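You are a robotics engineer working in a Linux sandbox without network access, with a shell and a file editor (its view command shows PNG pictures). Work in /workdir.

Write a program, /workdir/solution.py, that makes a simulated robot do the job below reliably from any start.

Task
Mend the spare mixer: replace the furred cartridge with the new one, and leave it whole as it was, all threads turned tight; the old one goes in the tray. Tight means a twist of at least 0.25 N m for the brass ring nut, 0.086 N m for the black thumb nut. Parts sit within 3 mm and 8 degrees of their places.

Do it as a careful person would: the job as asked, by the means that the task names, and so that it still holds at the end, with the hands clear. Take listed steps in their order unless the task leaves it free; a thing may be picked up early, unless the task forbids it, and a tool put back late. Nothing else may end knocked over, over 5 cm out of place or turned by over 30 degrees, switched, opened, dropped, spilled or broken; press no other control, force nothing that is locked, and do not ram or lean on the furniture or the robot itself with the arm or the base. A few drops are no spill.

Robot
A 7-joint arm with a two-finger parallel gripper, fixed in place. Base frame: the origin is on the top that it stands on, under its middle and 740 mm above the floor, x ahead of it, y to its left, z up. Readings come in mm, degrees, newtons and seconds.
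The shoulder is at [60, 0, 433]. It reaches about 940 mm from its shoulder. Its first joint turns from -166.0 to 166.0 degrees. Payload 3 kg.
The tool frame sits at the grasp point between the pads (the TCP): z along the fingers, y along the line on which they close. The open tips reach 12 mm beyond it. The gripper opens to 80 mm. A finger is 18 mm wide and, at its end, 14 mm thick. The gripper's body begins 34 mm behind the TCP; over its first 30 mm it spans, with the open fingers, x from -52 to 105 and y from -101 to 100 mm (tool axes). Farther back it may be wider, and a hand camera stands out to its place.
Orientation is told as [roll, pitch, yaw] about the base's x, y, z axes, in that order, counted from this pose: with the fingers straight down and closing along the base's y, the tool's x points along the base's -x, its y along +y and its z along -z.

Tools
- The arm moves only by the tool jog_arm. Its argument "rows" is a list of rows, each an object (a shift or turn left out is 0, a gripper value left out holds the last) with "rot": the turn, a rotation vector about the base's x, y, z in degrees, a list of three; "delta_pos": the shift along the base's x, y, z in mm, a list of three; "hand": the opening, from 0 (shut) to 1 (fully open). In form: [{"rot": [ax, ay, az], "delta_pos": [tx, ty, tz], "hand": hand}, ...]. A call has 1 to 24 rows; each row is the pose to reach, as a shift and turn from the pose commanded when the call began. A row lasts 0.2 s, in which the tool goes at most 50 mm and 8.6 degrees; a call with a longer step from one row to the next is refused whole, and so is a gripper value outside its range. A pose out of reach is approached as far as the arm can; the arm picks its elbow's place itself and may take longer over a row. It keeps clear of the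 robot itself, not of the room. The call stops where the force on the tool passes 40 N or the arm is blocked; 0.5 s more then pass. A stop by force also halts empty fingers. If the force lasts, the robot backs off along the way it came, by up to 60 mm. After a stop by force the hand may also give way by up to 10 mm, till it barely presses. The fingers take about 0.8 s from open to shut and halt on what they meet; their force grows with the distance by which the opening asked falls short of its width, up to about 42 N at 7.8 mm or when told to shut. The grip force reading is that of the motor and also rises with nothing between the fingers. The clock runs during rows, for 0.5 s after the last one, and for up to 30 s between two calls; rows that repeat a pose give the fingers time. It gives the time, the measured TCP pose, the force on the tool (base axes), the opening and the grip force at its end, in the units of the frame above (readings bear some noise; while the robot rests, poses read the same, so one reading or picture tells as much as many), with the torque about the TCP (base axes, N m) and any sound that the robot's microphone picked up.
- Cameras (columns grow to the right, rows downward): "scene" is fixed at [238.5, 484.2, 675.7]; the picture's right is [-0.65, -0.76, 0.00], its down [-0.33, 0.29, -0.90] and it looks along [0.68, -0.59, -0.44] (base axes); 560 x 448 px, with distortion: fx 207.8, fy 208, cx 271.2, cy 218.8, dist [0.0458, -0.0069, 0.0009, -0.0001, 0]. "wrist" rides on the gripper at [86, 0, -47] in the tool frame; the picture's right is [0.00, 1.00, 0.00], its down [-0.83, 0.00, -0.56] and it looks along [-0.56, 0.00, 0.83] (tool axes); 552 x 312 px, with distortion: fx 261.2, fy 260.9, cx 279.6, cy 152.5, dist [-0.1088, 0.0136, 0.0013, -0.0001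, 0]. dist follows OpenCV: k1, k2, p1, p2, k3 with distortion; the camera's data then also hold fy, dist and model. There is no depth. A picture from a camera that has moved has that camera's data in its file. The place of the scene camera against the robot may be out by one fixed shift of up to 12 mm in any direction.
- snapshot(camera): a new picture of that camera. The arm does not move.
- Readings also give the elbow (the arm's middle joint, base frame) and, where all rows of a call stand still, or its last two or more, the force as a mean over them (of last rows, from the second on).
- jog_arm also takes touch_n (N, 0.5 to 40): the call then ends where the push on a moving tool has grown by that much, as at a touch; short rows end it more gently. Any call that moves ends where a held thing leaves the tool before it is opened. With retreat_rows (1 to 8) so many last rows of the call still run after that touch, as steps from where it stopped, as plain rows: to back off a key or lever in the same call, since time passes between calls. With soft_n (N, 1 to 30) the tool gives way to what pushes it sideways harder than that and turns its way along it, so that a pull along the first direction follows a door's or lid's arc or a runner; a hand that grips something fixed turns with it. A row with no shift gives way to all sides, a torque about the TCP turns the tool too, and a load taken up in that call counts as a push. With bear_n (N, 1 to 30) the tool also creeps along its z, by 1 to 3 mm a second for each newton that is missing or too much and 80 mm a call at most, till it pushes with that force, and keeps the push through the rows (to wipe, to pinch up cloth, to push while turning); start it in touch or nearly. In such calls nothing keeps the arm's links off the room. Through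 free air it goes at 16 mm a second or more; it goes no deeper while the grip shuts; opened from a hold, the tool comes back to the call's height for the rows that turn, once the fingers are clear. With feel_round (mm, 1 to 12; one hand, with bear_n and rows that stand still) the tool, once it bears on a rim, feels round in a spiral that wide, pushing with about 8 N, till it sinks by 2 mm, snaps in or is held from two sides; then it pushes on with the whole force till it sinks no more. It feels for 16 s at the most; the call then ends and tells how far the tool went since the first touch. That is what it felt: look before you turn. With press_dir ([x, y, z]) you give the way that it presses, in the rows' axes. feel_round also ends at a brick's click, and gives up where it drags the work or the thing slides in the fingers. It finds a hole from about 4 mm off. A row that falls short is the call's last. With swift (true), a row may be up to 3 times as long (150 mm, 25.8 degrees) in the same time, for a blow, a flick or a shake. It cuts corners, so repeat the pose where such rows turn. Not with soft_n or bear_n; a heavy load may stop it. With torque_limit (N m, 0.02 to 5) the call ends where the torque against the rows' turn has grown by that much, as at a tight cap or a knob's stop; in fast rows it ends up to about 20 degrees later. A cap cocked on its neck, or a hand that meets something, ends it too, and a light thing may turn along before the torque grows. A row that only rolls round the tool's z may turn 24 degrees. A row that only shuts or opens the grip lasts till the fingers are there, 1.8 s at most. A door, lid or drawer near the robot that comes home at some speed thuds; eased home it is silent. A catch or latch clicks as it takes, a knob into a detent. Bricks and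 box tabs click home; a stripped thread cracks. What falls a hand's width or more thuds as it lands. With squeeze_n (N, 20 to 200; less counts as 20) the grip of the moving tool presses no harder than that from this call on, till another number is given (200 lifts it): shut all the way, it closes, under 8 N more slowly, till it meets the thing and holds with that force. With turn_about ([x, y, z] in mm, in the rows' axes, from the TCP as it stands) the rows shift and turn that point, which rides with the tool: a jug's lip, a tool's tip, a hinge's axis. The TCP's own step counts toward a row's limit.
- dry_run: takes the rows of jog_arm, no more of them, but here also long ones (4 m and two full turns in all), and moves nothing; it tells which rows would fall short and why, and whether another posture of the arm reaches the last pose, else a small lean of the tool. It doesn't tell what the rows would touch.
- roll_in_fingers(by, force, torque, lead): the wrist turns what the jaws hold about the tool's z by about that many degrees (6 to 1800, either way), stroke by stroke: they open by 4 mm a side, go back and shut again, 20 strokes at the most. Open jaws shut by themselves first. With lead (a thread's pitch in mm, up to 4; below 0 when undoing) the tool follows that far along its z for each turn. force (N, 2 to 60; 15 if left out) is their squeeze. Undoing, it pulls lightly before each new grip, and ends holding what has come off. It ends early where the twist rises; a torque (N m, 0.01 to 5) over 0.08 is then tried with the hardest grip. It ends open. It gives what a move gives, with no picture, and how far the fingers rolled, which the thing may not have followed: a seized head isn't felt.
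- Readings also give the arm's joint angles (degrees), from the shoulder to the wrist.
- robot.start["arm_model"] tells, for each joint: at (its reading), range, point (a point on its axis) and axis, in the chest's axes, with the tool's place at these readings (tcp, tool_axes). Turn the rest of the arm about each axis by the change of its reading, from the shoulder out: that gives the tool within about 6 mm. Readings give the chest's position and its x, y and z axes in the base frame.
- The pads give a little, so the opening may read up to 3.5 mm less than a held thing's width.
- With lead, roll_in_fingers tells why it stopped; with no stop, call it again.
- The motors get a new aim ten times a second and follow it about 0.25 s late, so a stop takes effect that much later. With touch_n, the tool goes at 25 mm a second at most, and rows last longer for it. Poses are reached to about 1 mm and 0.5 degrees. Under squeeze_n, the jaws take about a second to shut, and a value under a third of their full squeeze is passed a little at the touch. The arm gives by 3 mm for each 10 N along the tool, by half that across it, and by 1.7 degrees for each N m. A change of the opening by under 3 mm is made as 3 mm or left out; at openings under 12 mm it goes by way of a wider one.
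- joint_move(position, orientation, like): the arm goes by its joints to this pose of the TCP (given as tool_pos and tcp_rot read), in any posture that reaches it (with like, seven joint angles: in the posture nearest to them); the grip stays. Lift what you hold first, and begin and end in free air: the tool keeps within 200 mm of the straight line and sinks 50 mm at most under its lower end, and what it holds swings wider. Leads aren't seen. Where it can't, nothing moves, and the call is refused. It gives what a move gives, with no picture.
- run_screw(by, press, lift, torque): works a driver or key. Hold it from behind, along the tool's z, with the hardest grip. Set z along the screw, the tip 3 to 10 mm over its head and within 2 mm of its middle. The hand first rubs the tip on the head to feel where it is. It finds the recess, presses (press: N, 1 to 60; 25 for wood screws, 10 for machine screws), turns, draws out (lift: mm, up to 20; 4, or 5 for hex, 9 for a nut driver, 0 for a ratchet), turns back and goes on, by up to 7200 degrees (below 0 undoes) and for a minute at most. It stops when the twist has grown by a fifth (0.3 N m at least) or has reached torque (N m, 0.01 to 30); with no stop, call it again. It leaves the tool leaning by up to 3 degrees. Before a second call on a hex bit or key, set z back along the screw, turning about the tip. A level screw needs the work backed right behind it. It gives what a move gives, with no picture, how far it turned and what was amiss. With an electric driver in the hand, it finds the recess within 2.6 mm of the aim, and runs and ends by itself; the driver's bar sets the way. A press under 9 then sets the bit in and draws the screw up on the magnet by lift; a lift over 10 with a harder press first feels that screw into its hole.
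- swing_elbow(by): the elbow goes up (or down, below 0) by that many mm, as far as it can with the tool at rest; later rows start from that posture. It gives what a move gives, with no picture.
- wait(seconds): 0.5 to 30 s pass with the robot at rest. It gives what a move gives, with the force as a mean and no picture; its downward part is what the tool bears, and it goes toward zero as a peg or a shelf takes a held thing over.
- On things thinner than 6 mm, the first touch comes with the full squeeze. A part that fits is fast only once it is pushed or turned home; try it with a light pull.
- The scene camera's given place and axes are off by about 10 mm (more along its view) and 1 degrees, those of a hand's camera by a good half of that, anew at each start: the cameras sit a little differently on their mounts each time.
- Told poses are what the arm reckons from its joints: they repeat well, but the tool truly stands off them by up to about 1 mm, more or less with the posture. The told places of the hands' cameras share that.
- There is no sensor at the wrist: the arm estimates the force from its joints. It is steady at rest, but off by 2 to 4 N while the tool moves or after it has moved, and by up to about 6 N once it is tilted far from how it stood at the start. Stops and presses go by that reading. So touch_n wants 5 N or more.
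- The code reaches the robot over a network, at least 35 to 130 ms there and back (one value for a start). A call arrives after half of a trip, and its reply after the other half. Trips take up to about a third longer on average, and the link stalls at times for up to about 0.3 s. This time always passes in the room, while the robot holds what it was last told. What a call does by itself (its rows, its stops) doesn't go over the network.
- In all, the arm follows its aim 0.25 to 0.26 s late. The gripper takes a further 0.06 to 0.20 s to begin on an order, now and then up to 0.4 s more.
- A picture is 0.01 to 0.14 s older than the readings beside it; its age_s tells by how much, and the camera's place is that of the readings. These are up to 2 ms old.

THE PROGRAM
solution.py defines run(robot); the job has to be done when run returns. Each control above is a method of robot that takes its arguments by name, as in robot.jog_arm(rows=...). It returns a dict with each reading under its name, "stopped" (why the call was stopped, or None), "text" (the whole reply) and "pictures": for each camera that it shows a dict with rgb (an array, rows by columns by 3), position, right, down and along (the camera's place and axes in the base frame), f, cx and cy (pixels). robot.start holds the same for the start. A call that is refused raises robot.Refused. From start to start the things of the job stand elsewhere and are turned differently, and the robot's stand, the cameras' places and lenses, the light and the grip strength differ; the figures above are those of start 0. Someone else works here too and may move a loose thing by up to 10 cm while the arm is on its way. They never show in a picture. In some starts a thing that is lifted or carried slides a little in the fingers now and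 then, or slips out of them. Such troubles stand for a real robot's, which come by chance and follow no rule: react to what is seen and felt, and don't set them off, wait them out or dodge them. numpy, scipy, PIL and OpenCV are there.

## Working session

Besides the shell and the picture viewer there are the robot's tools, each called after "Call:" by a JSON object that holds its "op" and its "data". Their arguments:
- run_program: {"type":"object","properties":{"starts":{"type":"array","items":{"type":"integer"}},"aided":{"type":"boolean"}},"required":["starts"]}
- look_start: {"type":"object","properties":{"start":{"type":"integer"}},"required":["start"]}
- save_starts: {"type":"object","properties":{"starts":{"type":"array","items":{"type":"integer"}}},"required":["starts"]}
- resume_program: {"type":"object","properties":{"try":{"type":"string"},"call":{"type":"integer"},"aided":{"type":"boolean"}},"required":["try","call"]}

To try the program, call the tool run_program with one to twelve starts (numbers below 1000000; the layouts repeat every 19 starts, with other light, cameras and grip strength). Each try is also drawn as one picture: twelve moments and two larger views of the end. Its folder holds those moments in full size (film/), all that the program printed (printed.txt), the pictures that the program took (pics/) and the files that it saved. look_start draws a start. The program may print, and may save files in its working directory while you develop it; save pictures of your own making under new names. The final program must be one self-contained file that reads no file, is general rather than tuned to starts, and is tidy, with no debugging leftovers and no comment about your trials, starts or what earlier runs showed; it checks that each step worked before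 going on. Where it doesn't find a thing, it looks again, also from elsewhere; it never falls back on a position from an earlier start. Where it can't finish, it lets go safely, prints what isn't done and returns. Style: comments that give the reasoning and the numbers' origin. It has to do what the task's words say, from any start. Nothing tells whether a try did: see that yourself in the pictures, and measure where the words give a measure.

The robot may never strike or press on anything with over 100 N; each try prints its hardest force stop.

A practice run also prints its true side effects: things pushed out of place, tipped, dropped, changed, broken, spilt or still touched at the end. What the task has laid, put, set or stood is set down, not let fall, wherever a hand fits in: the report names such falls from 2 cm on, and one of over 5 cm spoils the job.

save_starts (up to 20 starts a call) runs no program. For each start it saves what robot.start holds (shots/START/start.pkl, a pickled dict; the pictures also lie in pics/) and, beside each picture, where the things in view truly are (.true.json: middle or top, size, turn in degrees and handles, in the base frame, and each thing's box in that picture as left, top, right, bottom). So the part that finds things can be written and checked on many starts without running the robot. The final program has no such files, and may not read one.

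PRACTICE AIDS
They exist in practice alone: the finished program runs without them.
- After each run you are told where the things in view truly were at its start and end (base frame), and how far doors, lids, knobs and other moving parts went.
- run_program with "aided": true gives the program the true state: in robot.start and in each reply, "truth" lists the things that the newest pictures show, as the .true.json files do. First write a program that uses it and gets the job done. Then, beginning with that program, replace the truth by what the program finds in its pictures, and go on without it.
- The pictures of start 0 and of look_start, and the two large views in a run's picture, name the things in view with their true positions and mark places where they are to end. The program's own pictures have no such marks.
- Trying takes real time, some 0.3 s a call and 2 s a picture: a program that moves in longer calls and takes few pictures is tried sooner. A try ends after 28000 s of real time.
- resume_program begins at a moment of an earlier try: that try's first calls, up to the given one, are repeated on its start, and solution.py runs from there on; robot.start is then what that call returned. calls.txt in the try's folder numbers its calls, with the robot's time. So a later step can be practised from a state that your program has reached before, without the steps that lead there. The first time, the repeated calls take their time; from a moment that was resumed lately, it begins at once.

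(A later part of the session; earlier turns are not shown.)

View /workdir/v/m0_scene.png

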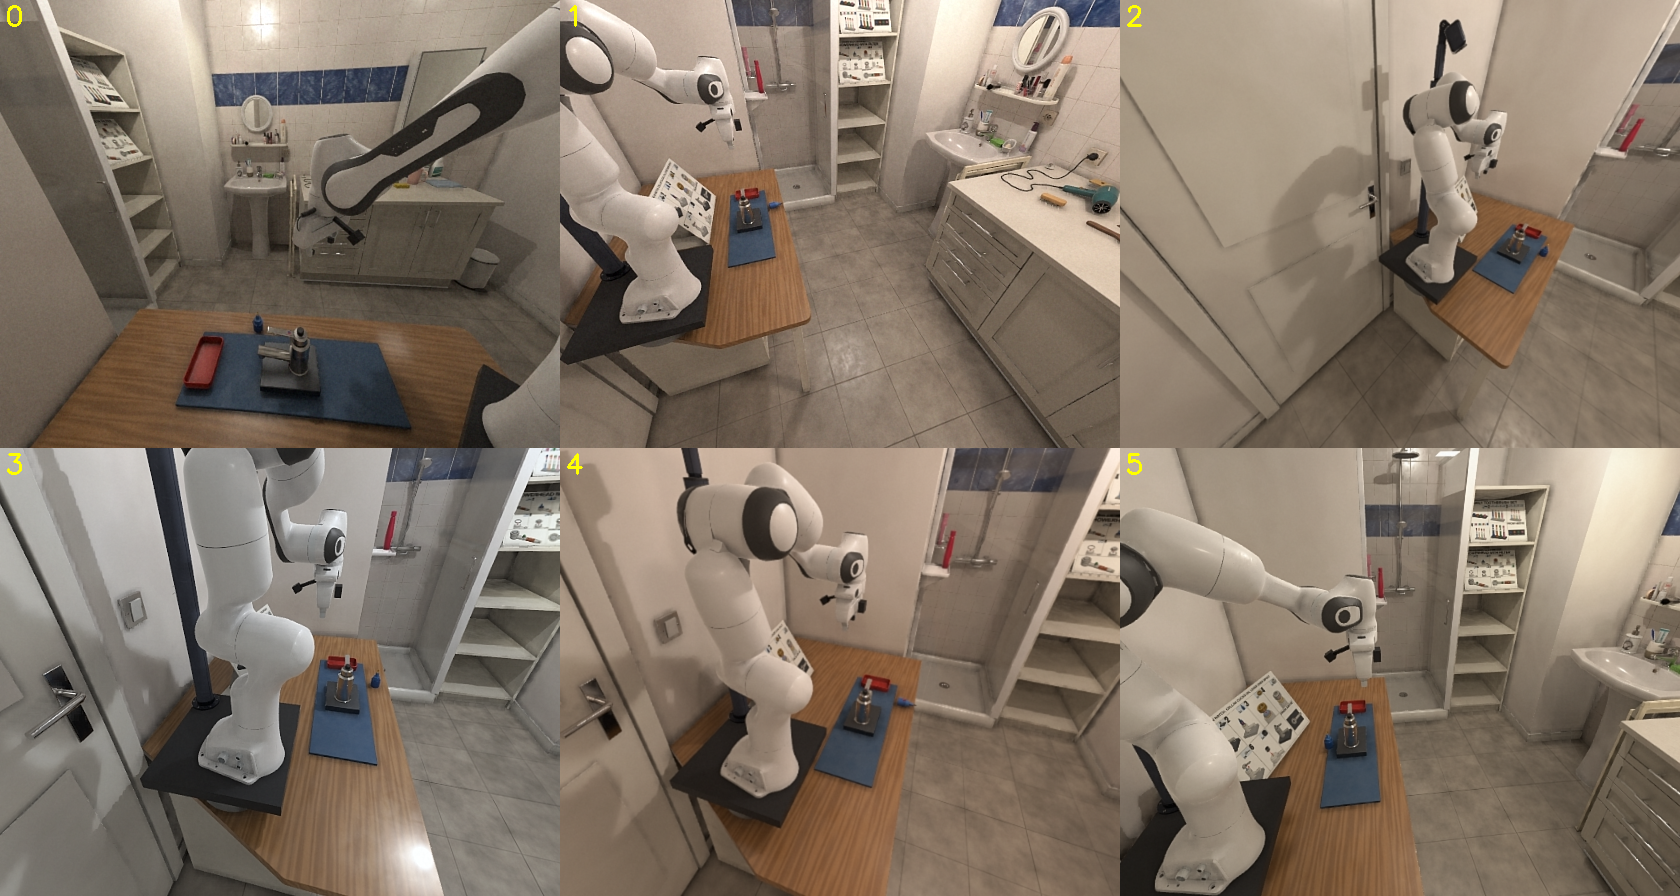

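View /workdir/v/m0_wrist.png

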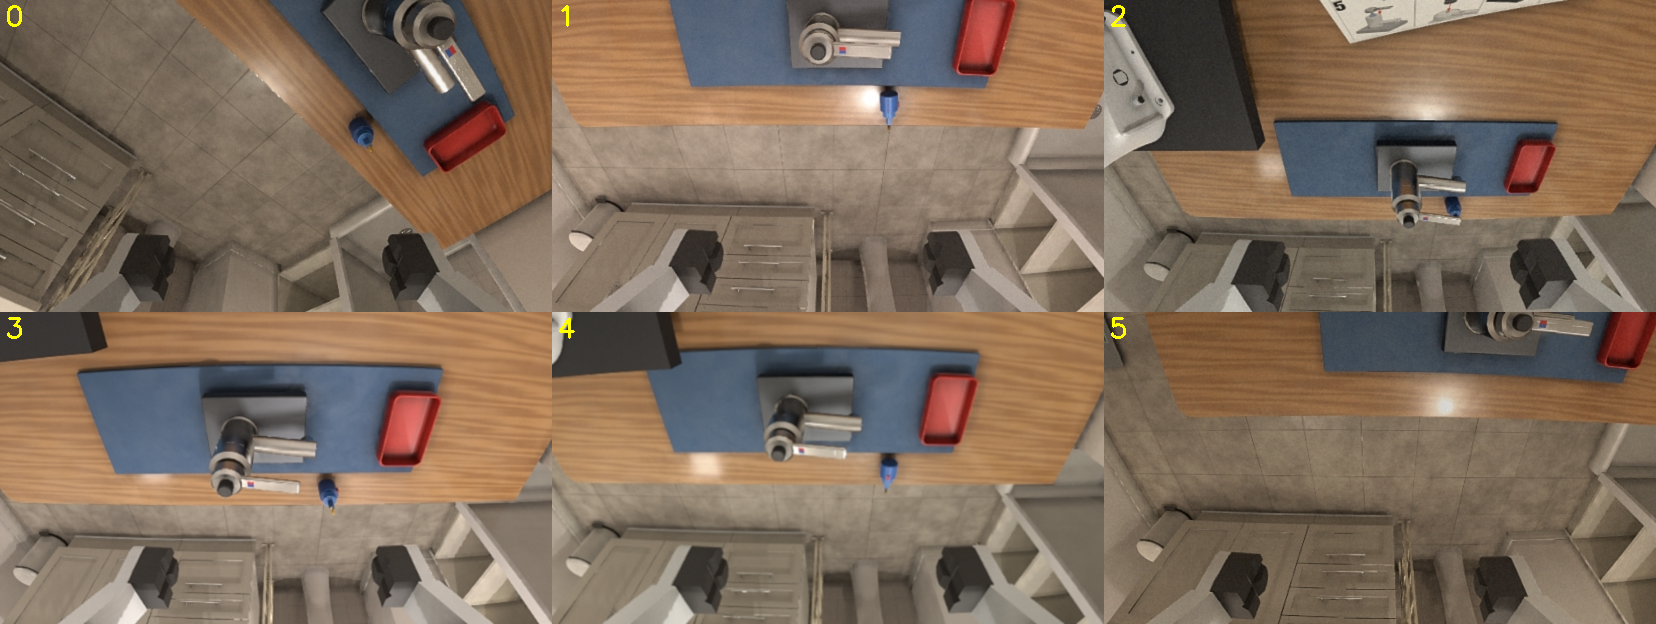

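View /workdir/v/m1_scene.png

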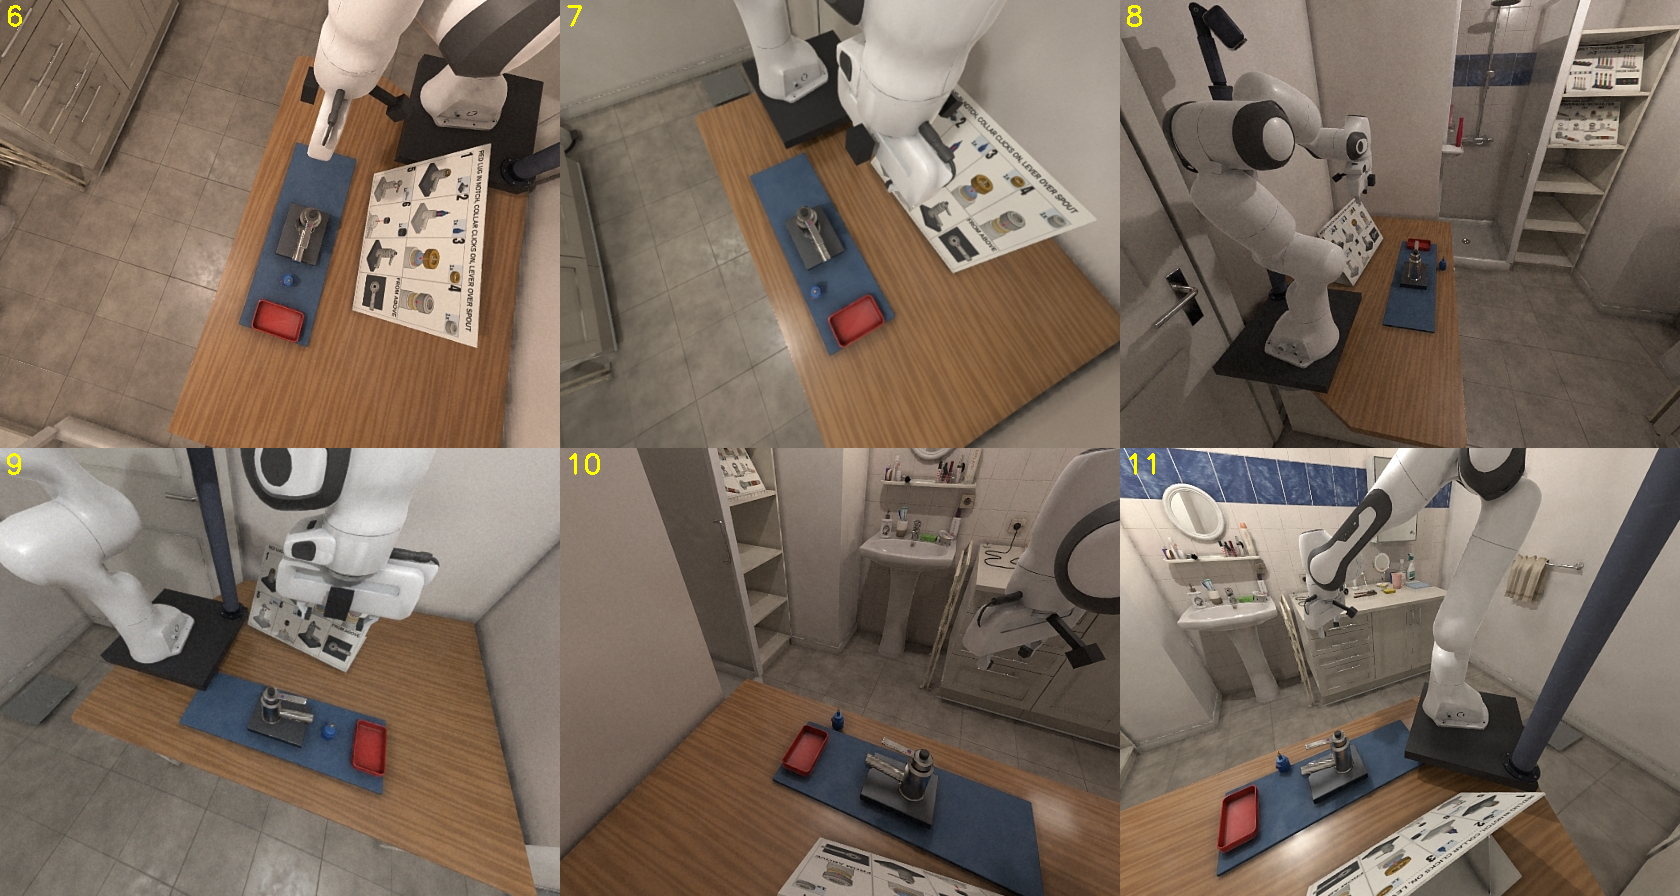

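View /workdir/v/m1_wrist.png

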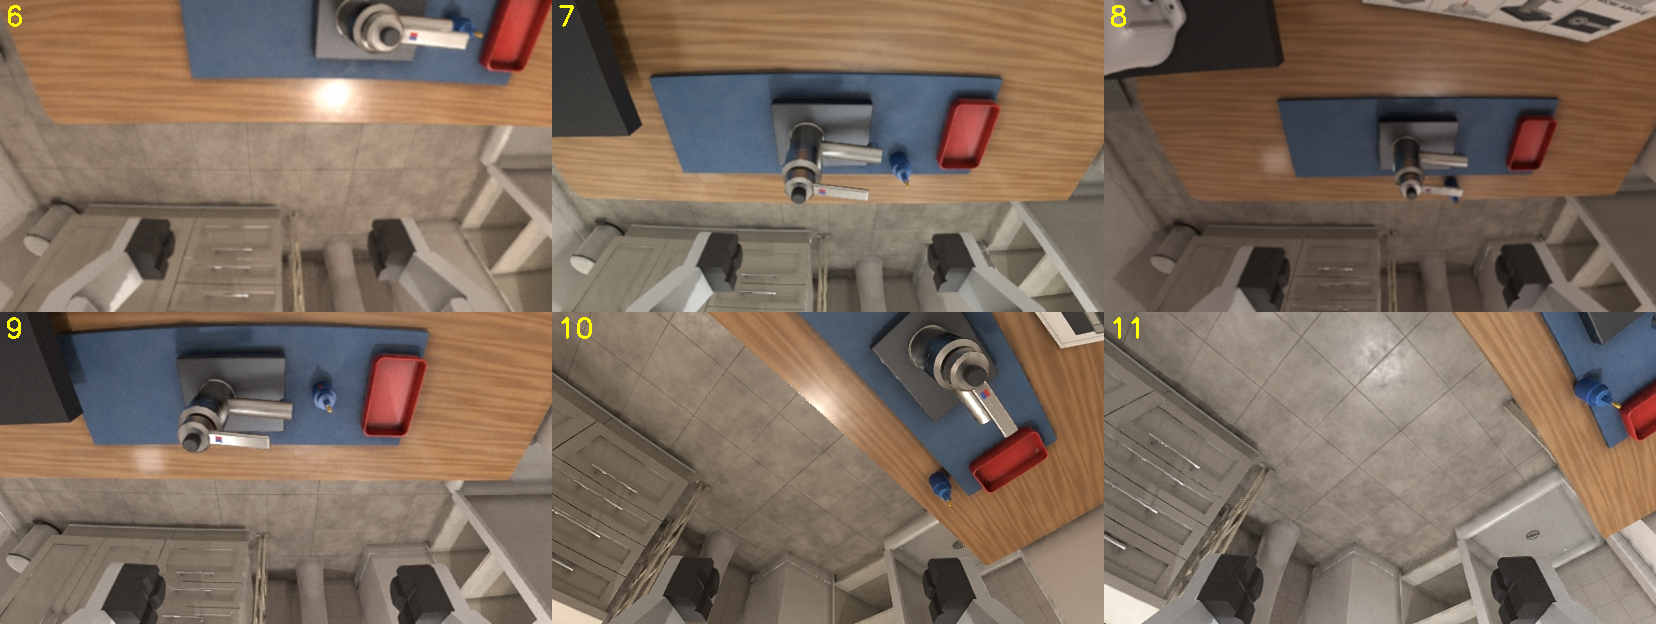

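View /workdir/v/m2_scene.png

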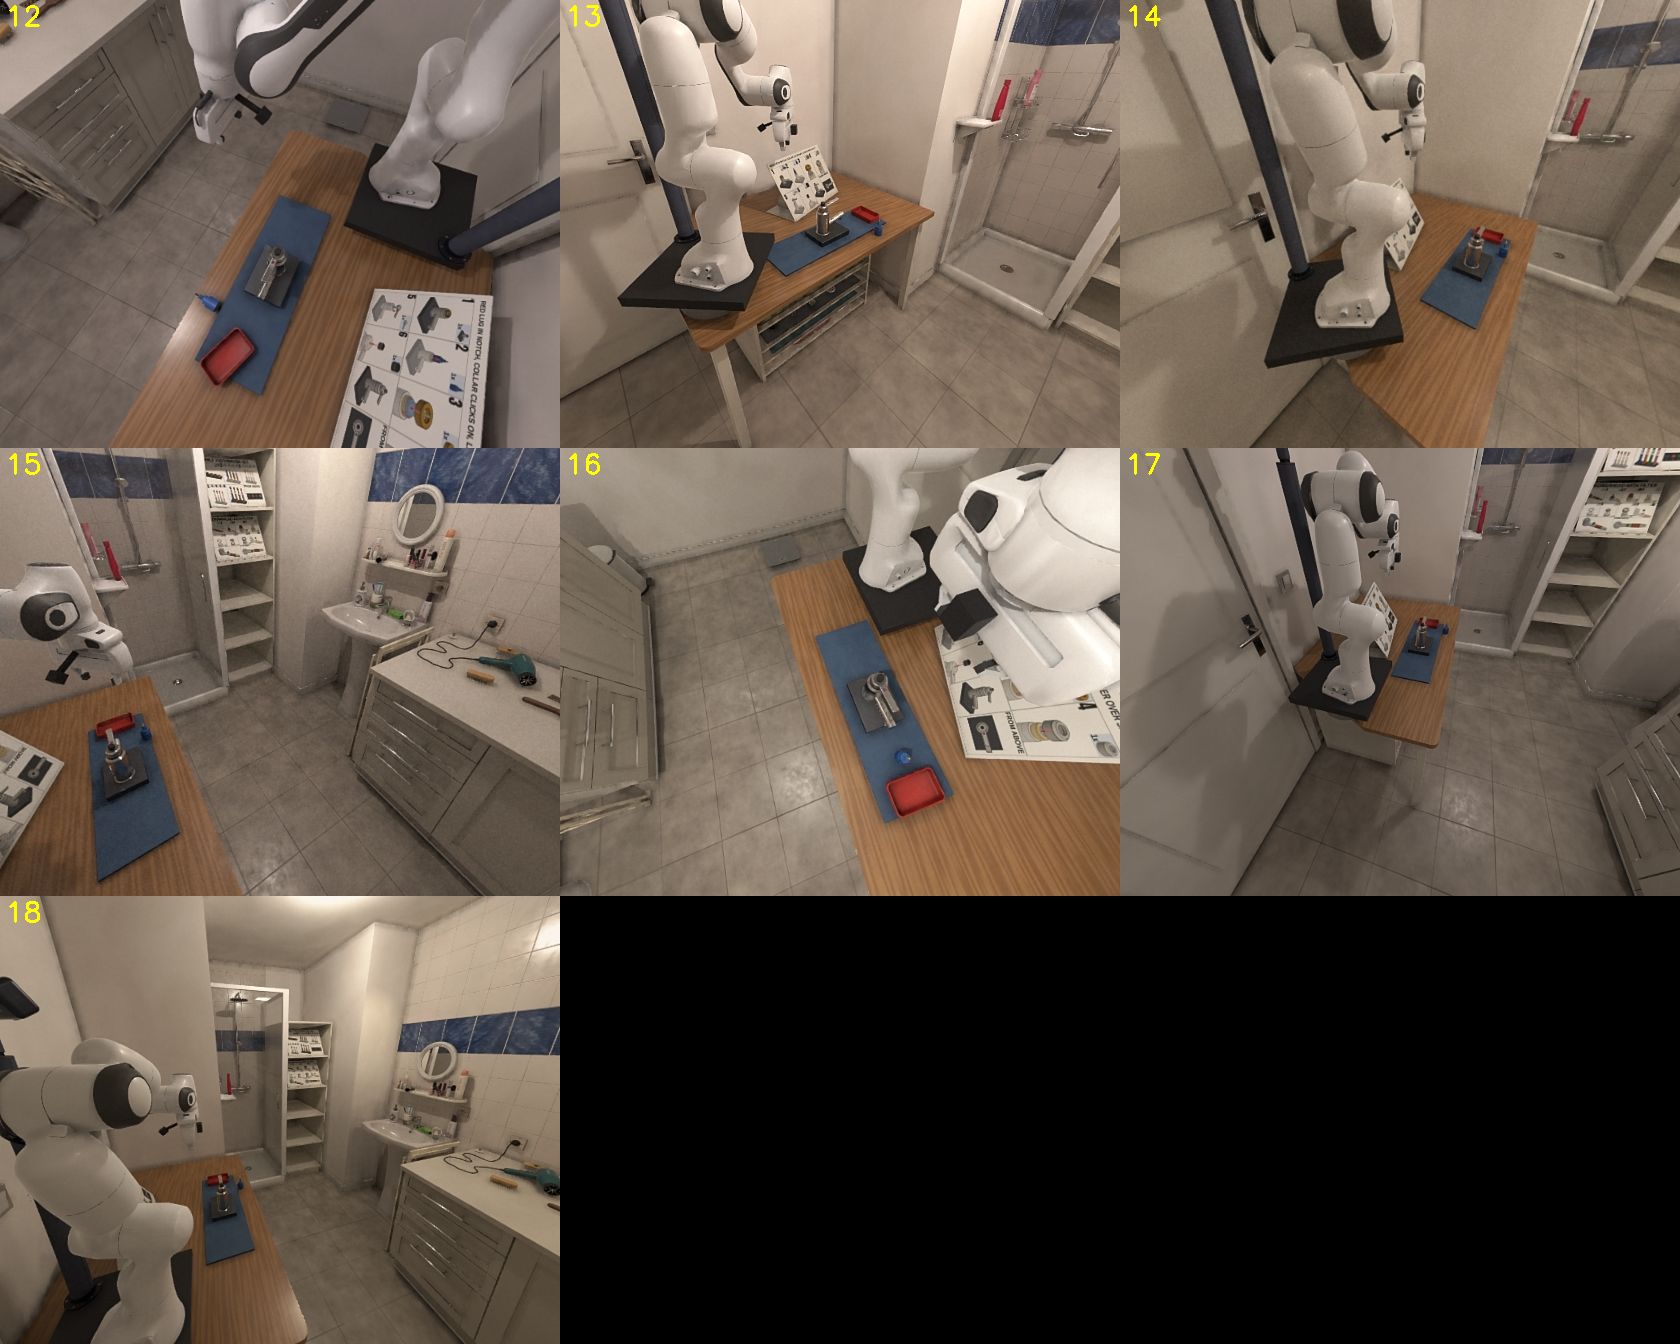

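View /workdir/v/m2_wrist.png

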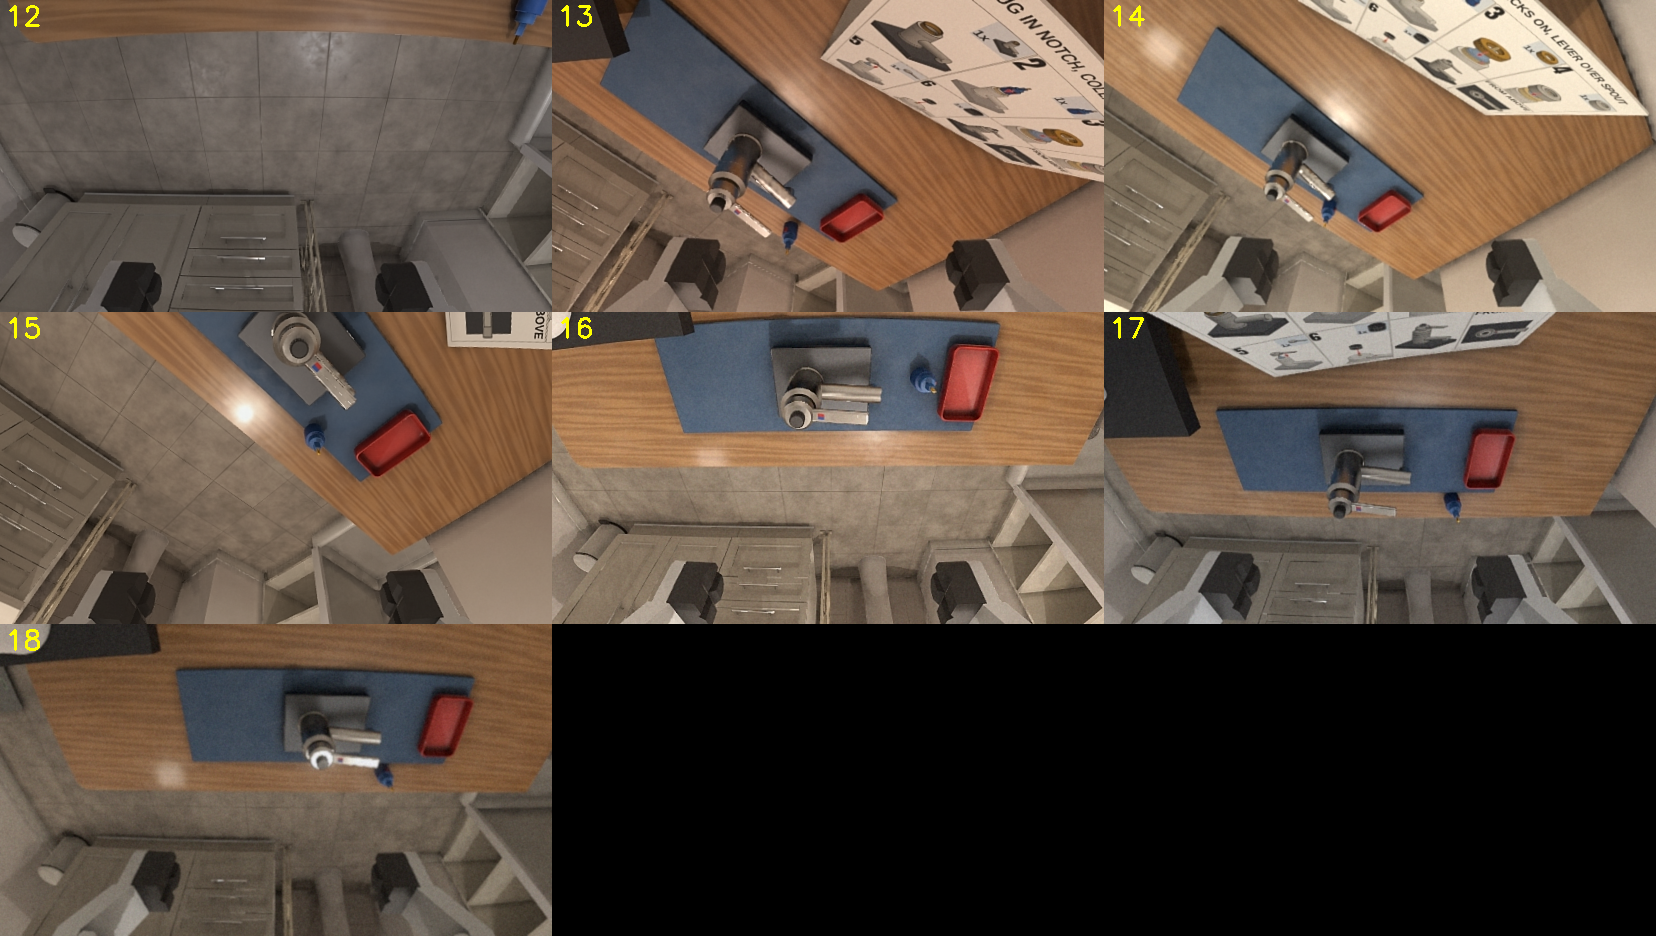

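```bash
cd /workdir && cat shots/6/pics/000_scene.true.json; echo; cat shots/12/pics/000_scene.true.json; echo;  cat shots/4/pics/000_wrist.true.json; echo; cat shots/1/pics/000_wrist.true.json; echo; python3 -c "
import pickle
for s in range(19):
    d=pickle.load(open(f'shots/{s}/start.pkl','rb'));p=d['pictures']['wrist']
    print(s,p['position']-d['tool_pos'],p['along'],p['f'],p['fy'],p['cx'],p['cy'],p['dist'],d['joint angles'],d['chest position'])
"
```

```text
{"time_s": 0.0, "things": [{"name": "new cartridge", "centre": [345.0, 637.0, 50.0], "size": [38.0, 35.0, 80.0], "yaw": 27.0, "tilt": 0, "foot_top_z": [10.0, 90.0], "box": [281, 274, 294, 287]}, {"name": "chrome tap lever", "centre": [340.0, 503.0, 161.0], "size": [107.0, 40.0, 30.0], "yaw": 90.0, "tilt": 0, "foot_top_z": [146.0, 176.0], "box": [300, 208, 320, 249]}, {"name": "chrome collar", "centre": [340.0, 470.0, 127.0], "size": [53.0, 53.0, 28.0], "yaw": 90.0, "tilt": 0, "foot_top_z": [113.0, 142.0], "box": [299, 208, 321, 229]}, {"name": "black thumb nut", "centre": [340.0, 470.0, 174.0], "size": [18.0, 18.0, 14.0], "yaw": 90.0, "tilt": 0, "foot_top_z": [167.0, 181.0], "box": [309, 210, 317, 218]}, {"name": "tray", "top": [340.0, 745.0, 14.0], "size": [72.0, 124.0], "yaw": 90.0}, {"name": "spare mixer", "centre": [340.0, 501.0, 67.0], "size": [173.0, 120.0, 115.0], "yaw": 90.0, "tilt": 0, "foot_top_z": [10.0, 125.0], "box": [275, 202, 330, 266]}, {"name": "tap parts board", "centre": [340.0, 500.0, 5.0], "size": [580.0, 200.0, 10.0], "yaw": 90.0, "tilt": 0, "foot_top_z": [0.0, 10.0], "box": [239, 142, 357, 348]}, {"name": "tap leaflet", "centre": [65.0, 443.0, 133.0], "size": [420.0, 193.0, 265.0], "yaw": 94.0, "tilt": 0, "foot_top_z": [0.0, 265.0], "box": [352, 144, 492, 348]}]}
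{"time_s": 0.0, "things": [{"name": "new cartridge", "centre": [439.0, 595.0, 16.0], "size": [38.0, 35.0, 80.0], "yaw": 86.0, "tilt": 90, "foot_top_z": [-9.0, 42.0], "box": [195, 293, 221, 312]}, {"name": "chrome tap lever", "centre": [290.0, 453.0, 161.0], "size": [107.0, 40.0, 30.0], "yaw": 90.0, "tilt": 0, "foot_top_z": [146.0, 176.0], "box": [261, 246, 285, 283]}, {"name": "chrome collar", "centre": [290.0, 420.0, 127.0], "size": [53.0, 53.0, 28.0], "yaw": 90.0, "tilt": 0, "foot_top_z": [113.0, 142.0], "box": [267, 248, 287, 268]}, {"name": "black thumb nut", "centre": [290.0, 420.0, 174.0], "size": [18.0, 18.0, 14.0], "yaw": 90.0, "tilt": 0, "foot_top_z": [167.0, 181.0], "box": [274, 248, 281, 256]}, {"name": "tray", "top": [310.0, 694.0, 14.0], "size": [72.0, 124.0], "yaw": -23.0}, {"name": "spare mixer", "centre": [290.0, 451.0, 67.0], "size": [173.0, 120.0, 115.0], "yaw": 90.0, "tilt": 0, "foot_top_z": [10.0, 125.0], "box": [243, 244, 300, 309]}]}
{"time_s": 0.0, "things": [{"name": "new cartridge", "centre": [397.0, 558.0, 19.0], "size": [38.0, 35.0, 80.0], "yaw": -89.0, "tilt": 90, "foot_top_z": [-3.0, 41.0], "box": [328, 146, 346, 181]}, {"name": "chrome tap lever", "centre": [240.0, 403.0, 161.0], "size": [107.0, 40.0, 30.0], "yaw": 90.0, "tilt": 0, "foot_top_z": [146.0, 176.0], "box": [213, 118, 294, 150]}, {"name": "chrome collar", "centre": [240.0, 370.0, 127.0], "size": [53.0, 53.0, 28.0], "yaw": 90.0, "tilt": 0, "foot_top_z": [113.0, 142.0], "box": [212, 103, 252, 132]}, {"name": "black thumb nut", "centre": [240.0, 370.0, 174.0], "size": [18.0, 18.0, 14.0], "yaw": 90.0, "tilt": 0, "foot_top_z": [167.0, 181.0], "box": [219, 133, 234, 150]}, {"name": "tray", "top": [240.0, 645.0, 14.0], "size": [72.0, 124.0], "yaw": 90.0}, {"name": "spare mixer", "centre":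 [240.0, 401.0, 67.0], "size": [173.0, 120.0, 115.0], "yaw": 90.0, "tilt": 0, "foot_top_z": [10.0, 125.0], "box": [203, 61, 311, 129]}, {"name": "tap parts board", "centre": [240.0, 400.0, 5.0], "size": [580.0, 200.0, 10.0], "yaw": 90.0, "tilt": 0, "foot_top_z": [0.0, 10.0], "box": [91, 39, 431, 142]}, {"name": "tap leaflet", "centre": [-163.0, 448.0, 133.0], "size": [420.0, 193.0, 265.0], "yaw": 95.0, "tilt": 0, "foot_top_z": [0.0, 265.0]}]}
{"time_s": 0.0, "things": [{"name": "new cartridge", "centre": [441.0, 551.0, 17.0], "size": [38.0, 35.0, 80.0], "yaw": 97.0, "tilt": 90, "foot_top_z": [-2.0, 37.0], "box": [328, 90, 347, 130]}, {"name": "chrome tap lever", "centre": [290.0, 453.0, 161.0], "size": [107.0, 40.0, 30.0], "yaw": 90.0, "tilt": 0, "foot_top_z": [146.0, 176.0], "box": [250, 30, 341, 66]}, {"name": "chrome collar", "centre": [290.0, 420.0, 127.0], "size": [53.0, 53.0, 28.0], "yaw": 90.0, "tilt": 0, "foot_top_z": [113.0, 142.0], "box": [246, 21, 288, 65]}, {"name": "black thumb nut", "centre": [290.0, 420.0, 174.0], "size": [18.0, 18.0, 14.0], "yaw": 90.0, "tilt": 0, "foot_top_z": [167.0, 181.0], "box": [258, 42, 275, 61]}, {"name": "tray", "top": [290.0, 695.0, 14.0], "size": [72.0, 124.0], "yaw": 90.0}, {"name": "spare mixer", "centre": [290.0, 451.0, 67.0], "size": [173.0, 120.0, 115.0], "yaw": 90.0, "tilt": 0, "foot_top_z": [10.0, 125.0], "box": [233, -8, 349, 69]}, {"name": "tap parts board", "centre": [290.0, 450.0, 5.0], "size": [580.0, 200.0, 10.0], "yaw": 90.0, "tilt": 0, "foot_top_z": [0.0, 10.0], "box": [104, -21, 472, 90]}]}
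0 [-85.9   0.4  46.4] [ 0.5637  0.0015 -0.826 ] 261.2 260.9 279.6 152.5 [-1.088e-01  1.360e-02  1.300e-03 -1.000e-04  0.000e+00] [4.6, -7.9, 3.0, 140.1, 0.6, 47.8, 7.1] [-0.0, 0.1, 432.9]
1 [-85.8   0.7  46.5] [ 0.5631 -0.     -0.8264] 261.2 260.9 279.6 152.5 [-1.088e-01  1.360e-02  1.300e-03 -1.000e-04  0.000e+00] [57.3, -9.0, 3.1, 128.0, 0.6, 60.9, 60.1] [0.0, -0.1, 432.9]
2 [-85.9   0.6  46.4] [ 0.5624 -0.001  -0.8268] 261.2 260.9 279.6 152.5 [-1.088e-01  1.360e-02  1.300e-03 -1.000e-04  0.000e+00] [58.1, -23.5, 39.0, 139.2, 16.7, 60.6, 86.3] [-0.2, 0.1, 433.1]
3 [-85.8   0.4  46.4] [ 5.630e-01 -7.000e-04 -8.265e-01] 261.2 260.9 279.6 152.5 [-1.088e-01  1.360e-02  1.300e-03 -1.000e-04  0.000e+00] [71.9, -11.1, 1.7, 143.3, 0.4, 47.8, 73.3] [0.1, -0.1, 433.0]
4 [-86.1   0.7  46.5] [ 0.5634 -0.0021 -0.8262] 261.2 260.9 279.6 152.5 [-1.088e-01  1.360e-02  1.300e-03 -1.000e-04  0.000e+00] [76.1, -16.3, 2.7, 139.6, 0.9, 56.7, 78.2] [0.0, -0.1, 433.0]
5 [-85.6   0.5  46.7] [ 5.616e-01 -6.000e-04 -8.275e-01] 261.2 260.9 279.6 152.5 [-1.088e-01  1.360e-02  1.300e-03 -1.000e-04  0.000e+00] [39.7, -19.6, -2.2, 138.4, -0.9, 61.1, 38.0] [0.1, -0.1, 433.1]
6 [-85.9   1.1  46.8] [ 0.5624 -0.0011 -0.8269] 261.2 260.9 279.6 152.5 [-1.088e-01  1.360e-02  1.300e-03 -1.000e-04  0.000e+00] [44.7, -9.0, 3.2, 135.5, 0.6, 53.5, 47.6] [0.1, -0.0, 432.9]
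7 [-86.    0.4  46.6] [ 0.5621  0.0017 -0.8271] 261.2 260.9 279.6 152.5 [-1.088e-01  1.360e-02  1.300e-03 -1.000e-04  0.000e+00] [87.8, -0.6, 2.5, 131.7, 0.0, 48.8, 90.2] [-0.1, -0.0, 433.1]
8 [-85.9   1.   46.6] [ 0.5636 -0.     -0.8261] 261.2 260.9 279.6 152.5 [-1.088e-01  1.360e-02  1.300e-03 -1.000e-04  0.000e+00] [78.6, -29.7, 1.6, 145.7, 0.9, 63.9, 79.7] [0.1, 0.1, 432.8]
9 [-86.    0.5  46.5] [ 5.628e-01  3.000e-04 -8.266e-01] 261.2 260.9 279.6 152.5 [-1.088e-01  1.360e-02  1.300e-03 -1.000e-04  0.000e+00] [79.0, -2.3, 9.0, 128.7, 0.5, 53.5, 87.8] [-0.0, 0.2, 433.0]
10 [-85.9   0.6  46.7] [ 5.616e-01  6.000e-04 -8.274e-01] 261.2 260.9 279.6 152.5 [-1.088e-01  1.360e-02  1.300e-03 -1.000e-04  0.000e+00] [5.9, -14.9, 2.1, 144.9, 0.7, 50.0, 7.5] [0.0, -0.2, 433.0]
11 [-85.8   0.5  46.9] [ 5.609e-01 -4.000e-04 -8.280e-01] 261.2 260.9 279.6 152.5 [-1.088e-01  1.360e-02  1.300e-03 -1.000e-04  0.000e+00] [-0.2, -16.4, -0.8, 148.6, -0.3, 47.9, -0.8] [0.1, -0.1, 433.1]
12 [-86.    0.9  46.4] [ 5.621e-01  8.000e-04 -8.270e-01] 261.2 260.9 279.6 152.5 [-1.088e-01  1.360e-02  1.300e-03 -1.000e-04  0.000e+00] [27.0, -1.6, 0.6, 132.5, 0.0, 49.2, 27.5] [0.0, 0.1, 433.0]
13 [-85.7   0.5  46.5] [ 5.638e-01 -2.000e-04 -8.260e-01] 261.2 260.9 279.6 152.5 [-1.088e-01  1.360e-02  1.300e-03 -1.000e-04  0.000e+00] [77.0, -3.9, 2.1, 132.8, 0.2, 51.1, 79.0] [-0.0, 0.1, 433.1]
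14 [-85.7   1.1  46.7] [ 0.562  -0.0024 -0.8272] 261.2 260.9 279.6 152.5 [-1.088e-01  1.360e-02  1.300e-03 -1.000e-04  0.000e+00] [57.3, -23.6, 1.3, 139.8, 0.6, 63.9, 58.4] [0.1, 0.1, 433.1]
15 [-85.7   0.5  46.6] [ 5.639e-01  3.000e-04 -8.259e-01] 261.2 260.9 279.6 152.5 [-1.088e-01  1.360e-02  1.300e-03 -1.000e-04  0.000e+00] [4.6, -9.9, 3.2, 132.7, 0.6, 57.1, 7.4] [0.0, 0.1, 433.0]
16 [-85.8   0.6  46.4] [ 5.620e-01  8.000e-04 -8.271e-01] 261.2 260.9 279.6 152.5 [-1.088e-01  1.360e-02  1.300e-03 -1.000e-04  0.000e+00] [69.8, -19.3, 2.0, 140.7, 0.8, 58.6, 71.3] [0.2, 0.0, 433.1]
17 [-85.9   0.8  46.6] [ 5.624e-01 -7.000e-04 -8.268e-01] 261.2 260.9 279.6 152.5 [-1.088e-01  1.360e-02  1.300e-03 -1.000e-04  0.000e+00] [83.7, -1.9, 8.3, 123.1, 0.4, 58.8, 91.9] [-0.0, 0.0, 433.1]
18 [-85.8   0.8  46.7] [ 0.5617 -0.0037 -0.8273] 261.2 260.9 279.6 152.5 [-1.088e-01  1.360e-02  1.300e-03 -1.000e-04  0.000e+00] [70.7, -23.1, 2.9, 139.3, 1.3, 63.9, 73.0] [0.0, -0.1, 433.0]
```

```bash
cd /workdir && mkdir -p dev && cat > dev/base.py <<'E'
import numpy as np, cv2, pickle, time, json
from scipy.spatial.transform import Rotation as Rot
R0=np.diag([-1.,1.,-1.])
def rz(a): return Rot.from_euler('z',a,degrees=True).as_matrix()
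def pose_of(r):
    return np.array(r['tool_pos'],float), Rot.from_euler('xyz',r['tcp_rot'],degrees=True).as_matrix()@R0
def down(yaw): return rz(yaw)@R0
def unit(v): v=np.asarray(v,float); return v/np.linalg.norm(v)
class A:
    def __init__(s,robot):
        s.r=robot; s.last=robot.start; s.p,s.R=pose_of(robot.start); s.log=[]; s.n=0
    def say(s,tag,r=None):
        r=r or s.last
        print(tag,'|',' ; '.join(l for l in r['text'].split('\n') if not l.startswith(('elbow','chest'))))
    def sync(s): s.p,s.R=pose_of(s.last)
    def go(s,p=None,R=None,hand=None,step=40,astep=8,hold=0,tag=None,**kw):
        p=s.p if p is None else np.asarray(p,float); R=s.R if R is None else R
        while True:
            d=p-s.p; rv=Rot.from_matrix(R@s.R.T).as_rotvec(degrees=True)
            n=max(1,int(np.ceil(max(np.linalg.norm(d)/step,np.linalg.norm(rv)/astep))))
            m=min(n,22-hold)
            rows=[dict(delta_pos=list(map(float,d*i/n)),rot=list(map(float,rv*i/n))) for i in range(1,m+1)]
            if m==n: rows+= [dict(rows[-1]) for _ in range(hold)]
            if hand is not None:
                for q in rows: q['hand']=float(hand/80)
            s.last=s.r.jog_arm(rows=rows,**kw)
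            s.p=s.p+d*m/n; s.R=Rot.from_rotvec(rv*m/n,degrees=True).as_matrix()@s.R
            if s.last['stopped']:
                s.sync(); break
            if m==n: break
        if tag or s.last['stopped']: s.say(str(tag)+' cmd '+str(np.round(p,1)))
        return s.last
    def snap(s,tag,cam='wrist'):
        r=s.r.snapshot(camera=cam)
        pic=r['pictures'][cam]
        s.log.append(dict(tag=tag,pic=pic,reading={k:v for k,v in s.last.items() if k!='pictures'},snap={k:v for k,v in r.items() if k!='pictures'}))
        return r
    def save(s): pickle.dump(s.log,open('log.pkl','wb'))
CAMP=np.array([86.,0,-47]); CAMR=np.array([[0,1,0],[-.827,0,-.562],[-.562,0,.827]]).T
def view(target,dist,az,el):
    """tool pose whose camera looks at target heading az, el below horizontal"""
    al=rz(az)@np.array([np.cos(np.radians(el)),0,-np.sin(np.radians(el))])
    ri=rz(az)@np.array([0,1.,0]); dn=np.cross(al,ri)
    Rc=np.array([ri,dn,al]).T
    R=Rc@CAMR.T; R=Rot.from_matrix(R).as_matrix()
    return np.asarray(target)-dist*al-R@CAMP,R
def truth(r): return {t['name']:t for t in r.get('truth',[])}
E
cat > dev/e1.py <<'E'
def run(robot):
    a=A(robot)
    print(robot.start.get('truth'))
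    print([m for m in dir(robot)])
    try:
        r=a.go(a.p+[0,0,30],tag='up'); print(r.keys(), list(r.get('pictures',{})))
        M=np.array([290,370,140.]); C=np.array([426,528,40.])
        for az,el,d in [(0,56,170),(45,56,170),(90,56,170),(90,89,190),(180,56,170),(180,35,190)]:
            a.go(*view(M+[0,0,30],d,az,el),tag='m'); r=a.snap(f'm{az}_{el}')
        print(r.keys(), r['text'])
        a.go(a.p+[0,0,100])
        L=np.array([-61,491,133.]); u=rz(80)@[1,0,0]
        for k in (-105,105):
            a.go(*view(L+u*k,270,170,45),tag='l'); a.snap(f'l{k}')
        for k in (-140,0,140):
          for h in (60,):
            a.go(*view(L+u*k+[-30,5,h],185,170,45),tag='l'); a.snap(f'l{k}_{h}')
        a.go([250,450,350],down(170))
        for az in (180,120,60,0):
            a.go(*view(C+[0,0,20],260,az,56)); a.snap(f'cf{az}')
        for az in (0,-45):
            a.go(*view(C+[0,0,20],130,az,56),tag='c'); a.snap(f'c{az}')
    finally:
        a.save()
E
cat dev/base.py dev/e1.py > solution.py
```

```text
(no output)
```

Call:
{"op": "run_program", "data": {"starts": [3], "aided": true}}

```text
start 3: the program ran to its end; ended at 37 s after 37 calls; force stops 0; side effects: none; picture: runs/002_start3/film.png
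truly, at the start (base frame, mm): new cartridge middle [426.0, 528.0, 40.0], turned 115.0 degrees; chrome tap lever middle [290.0, 403.0, 161.0], turned 90.0 degrees; chrome collar middle [290.0, 370.0, 127.0], turned 90.0 degrees; black thumb nut middle [290.0, 370.0, 174.0], turned 90.0 degrees; tray top [290.0, 645.0, 14.0], turned 90.0 degrees; spare mixer middle [290.0, 401.0, 67.0], turned 90.0 degrees; tap parts board middle [290.0, 400.0, 5.0], turned 90.0 degrees; tap leaflet middle [-61.0, 491.0, 133.0], turned 80.0 degrees; tray middle [290.0, 645.0, 24.0], turned 90.0 degrees
truly, at the end (base frame, mm): new cartridge middle [426.0, 528.0, 40.0], turned 115.0 degrees; chrome tap lever middle [290.0, 403.0, 161.0], turned 90.0 degrees; chrome collar middle [290.0, 370.0, 127.0], turned 90.0 degrees; black thumb nut middle [290.0, 370.0, 174.0], turned 90.0 degrees; tray top [290.0, 645.0, 14.0], turned 90.0 degrees; spare mixer middle [290.0, 401.0, 67.0], turned 90.0 degrees; tray middle [290.0, 645.0, 24.0], turned 90.0 degrees; tap parts board middle [290.0, 400.0, 5.0], turned 90.0 degrees
9 ; grip_force: 0.1 ; joint angles: [55.1, 9.0, -7.7, 132.3, 20.1, 55.0, -146.8] ; joints allow a turn about the tool's z of: [270.0, -60.0]
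dict_keys(['stopped', 'text', 'taken', 'truth', 'pictures']) taken
l cmd [ 16.9 370.6 293.9] | time_s: 15.6 ; tool_pos: [16.4, 370.7, 294.0] ; tcp_rot: [0.2, -10.6, 170.0] ; contact_force: [0.7, -2.9, -0.3] ; ft_torque: [0.47, 0.27, -0.09] ; opening: 79.9 ; grip_force: 0.0 ; joint angles: [77.7, -17.7, 18.1, 160.4, 26.9, 36.9, -96.6] ; joints allow a turn about the tool's z of: [230.0, -120.0]
l cmd [ 53.4 577.5 293.9] | time_s: 17.6 ; tool_pos: [53.6, 577.6, 293.2] ; tcp_rot: [0.3, -10.7, 170.1] ; contact_force: [0.5, -1.5, -0.9] ; ft_torque: [0.24, 0.16, -0.2] ; opening: 79.9 ; grip_force: 0.0 ; joint angles: [72.0, 15.4, 17.0, 121.5, 9.1, 42.8, -88.4] ; joints allow a turn about the tool's z of: [210.0, -160.0]
l cmd [-78.4 351.6 293.8] | time_s: 19.9 ; tool_pos: [-78.4, 351.0, 293.7] ; tcp_rot: [0.0, -10.7, 170.0] ; contact_force: [1.1, -0.5, 0.8] ; ft_torque: [0.05, 0.04, -0.06] ; opening: 79.9 ; grip_force: 0.1 ; joint angles: [91.4, -18.1, 20.4, 161.4, 28.8, 33.3, -82.8] ; joints allow a turn about the tool's z of: [10.0, -170.0]
l cmd [-54.  489.5 293.8] | time_s: 21.3 ; tool_pos: [-53.5, 490.2, 293.1] ; tcp_rot: [0.4, -10.7, 170.1] ; contact_force: [-0.3, 0.3, 0.6] ; ft_torque: [0.17, 0.02, 0.14] ; opening: 79.9 ; grip_force: 0.1 ; joint angles: [83.2, 3.5, 18.1, 138.2, 15.5, 36.0, -81.3] ; joints allow a turn about the tool's z of: [200.0, -120.0]
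l cmd [-29.7 627.4 293.8] | time_s: 22.7 ; tool_pos: [-29.0, 627.9, 293.6] ; tcp_rot: [0.4, -10.7, 170.1] ; contact_force: [0.4, -0.9, -2.2] ; ft_torque: [0.19, 0.07, 0.16] ; opening: 79.9 ; grip_force: 0.1 ; joint angles: [84.5, 23.2, 12.4, 109.7, 7.8, 45.4, -79.6] ; joints allow a turn about the tool's z of: [210.0, -170.0]
c cmd [439.1 528.  120.5] | time_s: 35.3 ; tool_pos: [439.4, 529.1, 120.8] ; tcp_rot: [-0.1, 0.3, 0.2] ; contact_force: [1.5, -1.7, -0.4] ; ft_torque: [0.17, 0.02, -0.15] ; opening: 79.9 ; grip_force: 0.2 ; joint angles: [80.1, 49.5, -27.6, 99.7, 34.0, 39.5, 33.6] ; joints allow a turn about the tool's z of: [100.0, -290.0]
c cmd [435.3 518.7 120.5] | time_s: 37.1 ; tool_pos: [435.2, 518.6, 120.3] ; tcp_rot: [0.1, 0.4, -45.1] ; contact_force: [1.5, 0.8, 0.3] ; ft_torque: [0.06, 0.06, -0.08] ; opening: 79.9 ; grip_force: 0.0 ; joint angles: [86.7, 51.2, -34.7, 101.9, 43.3, 40.8, 73.0] ; joints allow a turn about the tool's z of: [50.0, -340.0]
```

```bash
cd /workdir; ls runs runs/002_start3 runs/002_start3/pics; head -c 3000 runs/002_start3/printed.txt | tail -c 2000; head runs/002_start3/calls.txt | cut -c1-200
cat > dev/mont.py <<'E'
import sys,pickle,cv2,numpy as np
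def mont(ims,out,cols=3,sc=1):
    ims=[cv2.resize(i,None,fx=sc,fy=sc,interpolation=cv2.INTER_CUBIC) for i in ims]
    h=max(i.shape[0] for i in ims);w=max(i.shape[1] for i in ims)
    ims=[cv2.copyMakeBorder(i,0,h-i.shape[0],0,w-i.shape[1],0) for i in ims]
    while len(ims)%cols: ims.append(ims[0]*0)
    cv2.imwrite(out,np.vstack([np.hstack(ims[i:i+cols]) for i in range(0,len(ims),cols)]))
if __name__=='__main__':
    L=pickle.load(open(sys.argv[1]+'/log.pkl','rb'))
    idx=eval(sys.argv[2]); cols=int(sys.argv[3]); sc=float(sys.argv[4])
    crop=eval(sys.argv[6]) if len(sys.argv)>6 else None
    ims=[]
    for i in idx:
        im=L[i]['pic']['rgb'][:,:,::-1].copy()
        if crop: im=im[crop[1]:crop[3],crop[0]:crop[2]].copy()
        im=cv2.resize(im,None,fx=sc,fy=sc,interpolation=cv2.INTER_CUBIC)
        cv2.putText(im,f"{i} {L[i]['tag']}",(3,14),0,0.5,(0,255,255),1); ims.append(im)
    mont(ims,'v/'+sys.argv[5]+'.png',cols,1)
E
python3 dev/mont.py runs/002_start3 'range(6)' 3 2 a '(130,30,430,270)'; python3 dev/mont.py runs/002_start3 'range(6,11)' 2 1.6 b;  python3 dev/mont.py runs/002_start3 'range(11,17)' 3 3 c '(200,50,360,230)'
```

```text
runs:
002_start3

runs/002_start3:
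calls.txt
film
film.png
log.pkl
pics
printed.txt
solution.py

runs/002_start3/pics:
000_scene.json
000_scene.png
000_wrist.json
000_wrist.png
003_wrist.json
003_wrist.png
005_wrist.json
005_wrist.png
008_wrist.json
008_wrist.png
010_wrist.json
010_wrist.png
012_wrist.json
012_wrist.png
015_wrist.json
015_wrist.png
018_wrist.json
018_wrist.png
021_wrist.json
021_wrist.png
023_wrist.json
023_wrist.png
025_wrist.json
025_wrist.png
028_wrist.json
028_wrist.png
031_wrist.json
031_wrist.png
034_wrist.json
034_wrist.png
036_wrist.json
036_wrist.png
038_wrist.json
038_wrist.png
041_wrist.json
041_wrist.png
043_wrist.json
043_wrist.png
: [420.0, 193.0, 265.0], 'yaw': 80.0, 'tilt': 0, 'foot_top_z': [0.0, 265.0]}, {'name': 'tray', 'centre': [290.0, 645.0, 24.0], 'size': [78.0, 130.0, 28.0], 'yaw': 90.0, 'tilt': 0, 'foot_top_z': [10.0, 38.0]}]
['Refused', '__class__', '__copy__', '__deepcopy__', '__delattr__', '__dict__', '__dir__', '__doc__', '__eq__', '__firstlineno__', '__format__', '__ge__', '__getattr__', '__getattribute__', '__getstate__', '__gt__', '__hash__', '__init__', '__init_subclass__', '__le__', '__lt__', '__module__', '__ne__', '__new__', '__reduce__', '__reduce_ex__', '__repr__', '__setattr__', '__sizeof__', '__static_attributes__', '__str__', '__subclasshook__', '__weakref__', '_answer', '_n', 'start']
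up cmd [186.1 429.8 385.3] | time_s: 0.7 ; tool_pos: [185.9, 429.5, 385.9] ; tcp_rot: [0.0, 0.0, 0.0] ; contact_force: [-0.5, -0.6, -1.5] ; ft_torque: [0.19, -0.23, -0.17] ; opening: 79.9 ; grip_force: 0.0 ; joint angles: [71.6, -13.9, 2.0, 141.2, 0.6, 52.7, 73.2] ; joints allow a turn about the tool's z of: [50.0, -290.0]
dict_keys(['stopped', 'text', 'time_s', 'tool_pos', 'tcp_rot', 'contact_force', 'ft_torque', 'opening', 'grip_force', 'joint angles', 'elbow', "joints allow a turn about the tool's z of", 'chest position', 'chest axes', 'truth', 'pictures']) []
m cmd [280.8 370.  263.6] | time_s: 2.4 ; tool_pos: [281.1, 369.3, 264.3] ; tcp_rot: [0.1, 0.1, 0.0] ; contact_force: [1.0, -0.3, -0.4] ; ft_torque: [0.22, 0.11, -0.1] ; opening: 79.9 ; grip_force: 0.0 ; joint angles: [63.9, -2.6, -4.9, 150.4, -0.2, 32.1, 59.2] ; joints allow a turn about the tool's z of: [60.0, -270.0]
m cmd [283.5 363.5 263.6] | time_s: 4.2 ; tool_pos: [283.5, 363.8, 263.8] ; tcp_rot: [0.1, 0.0, 45.2] ; contact_force: [1.8, 0.4, 1.2] ; ft_torque: [0.17, 0.17, -0.16] ; opening: 79.9 ; grip_force: 0.1 ; joint angles: [63.8, -3.0, -5.4, 151.1, -0.3, 32.0, 13.4] ; joints allow a turn about the tool's z of: [100.0, -220.0]
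m cmd [290.  360.8 263.6] | time_s: 6.0 ; tool_pos: [290.3, 360.6, 263.6] ; tcp_rot: [0.3, 1 0.7 s jog_arm
2 2.4 s jog_arm
3 2.4 s snapshot
4 4.2 s jog_arm
5 4.2 s snapshot
6 6.0 s jog_arm
7 6.0 s snapshot
8 7.6 s jog_arm
9 7.6 s snapshot
10 10.7 s jog_arm
```

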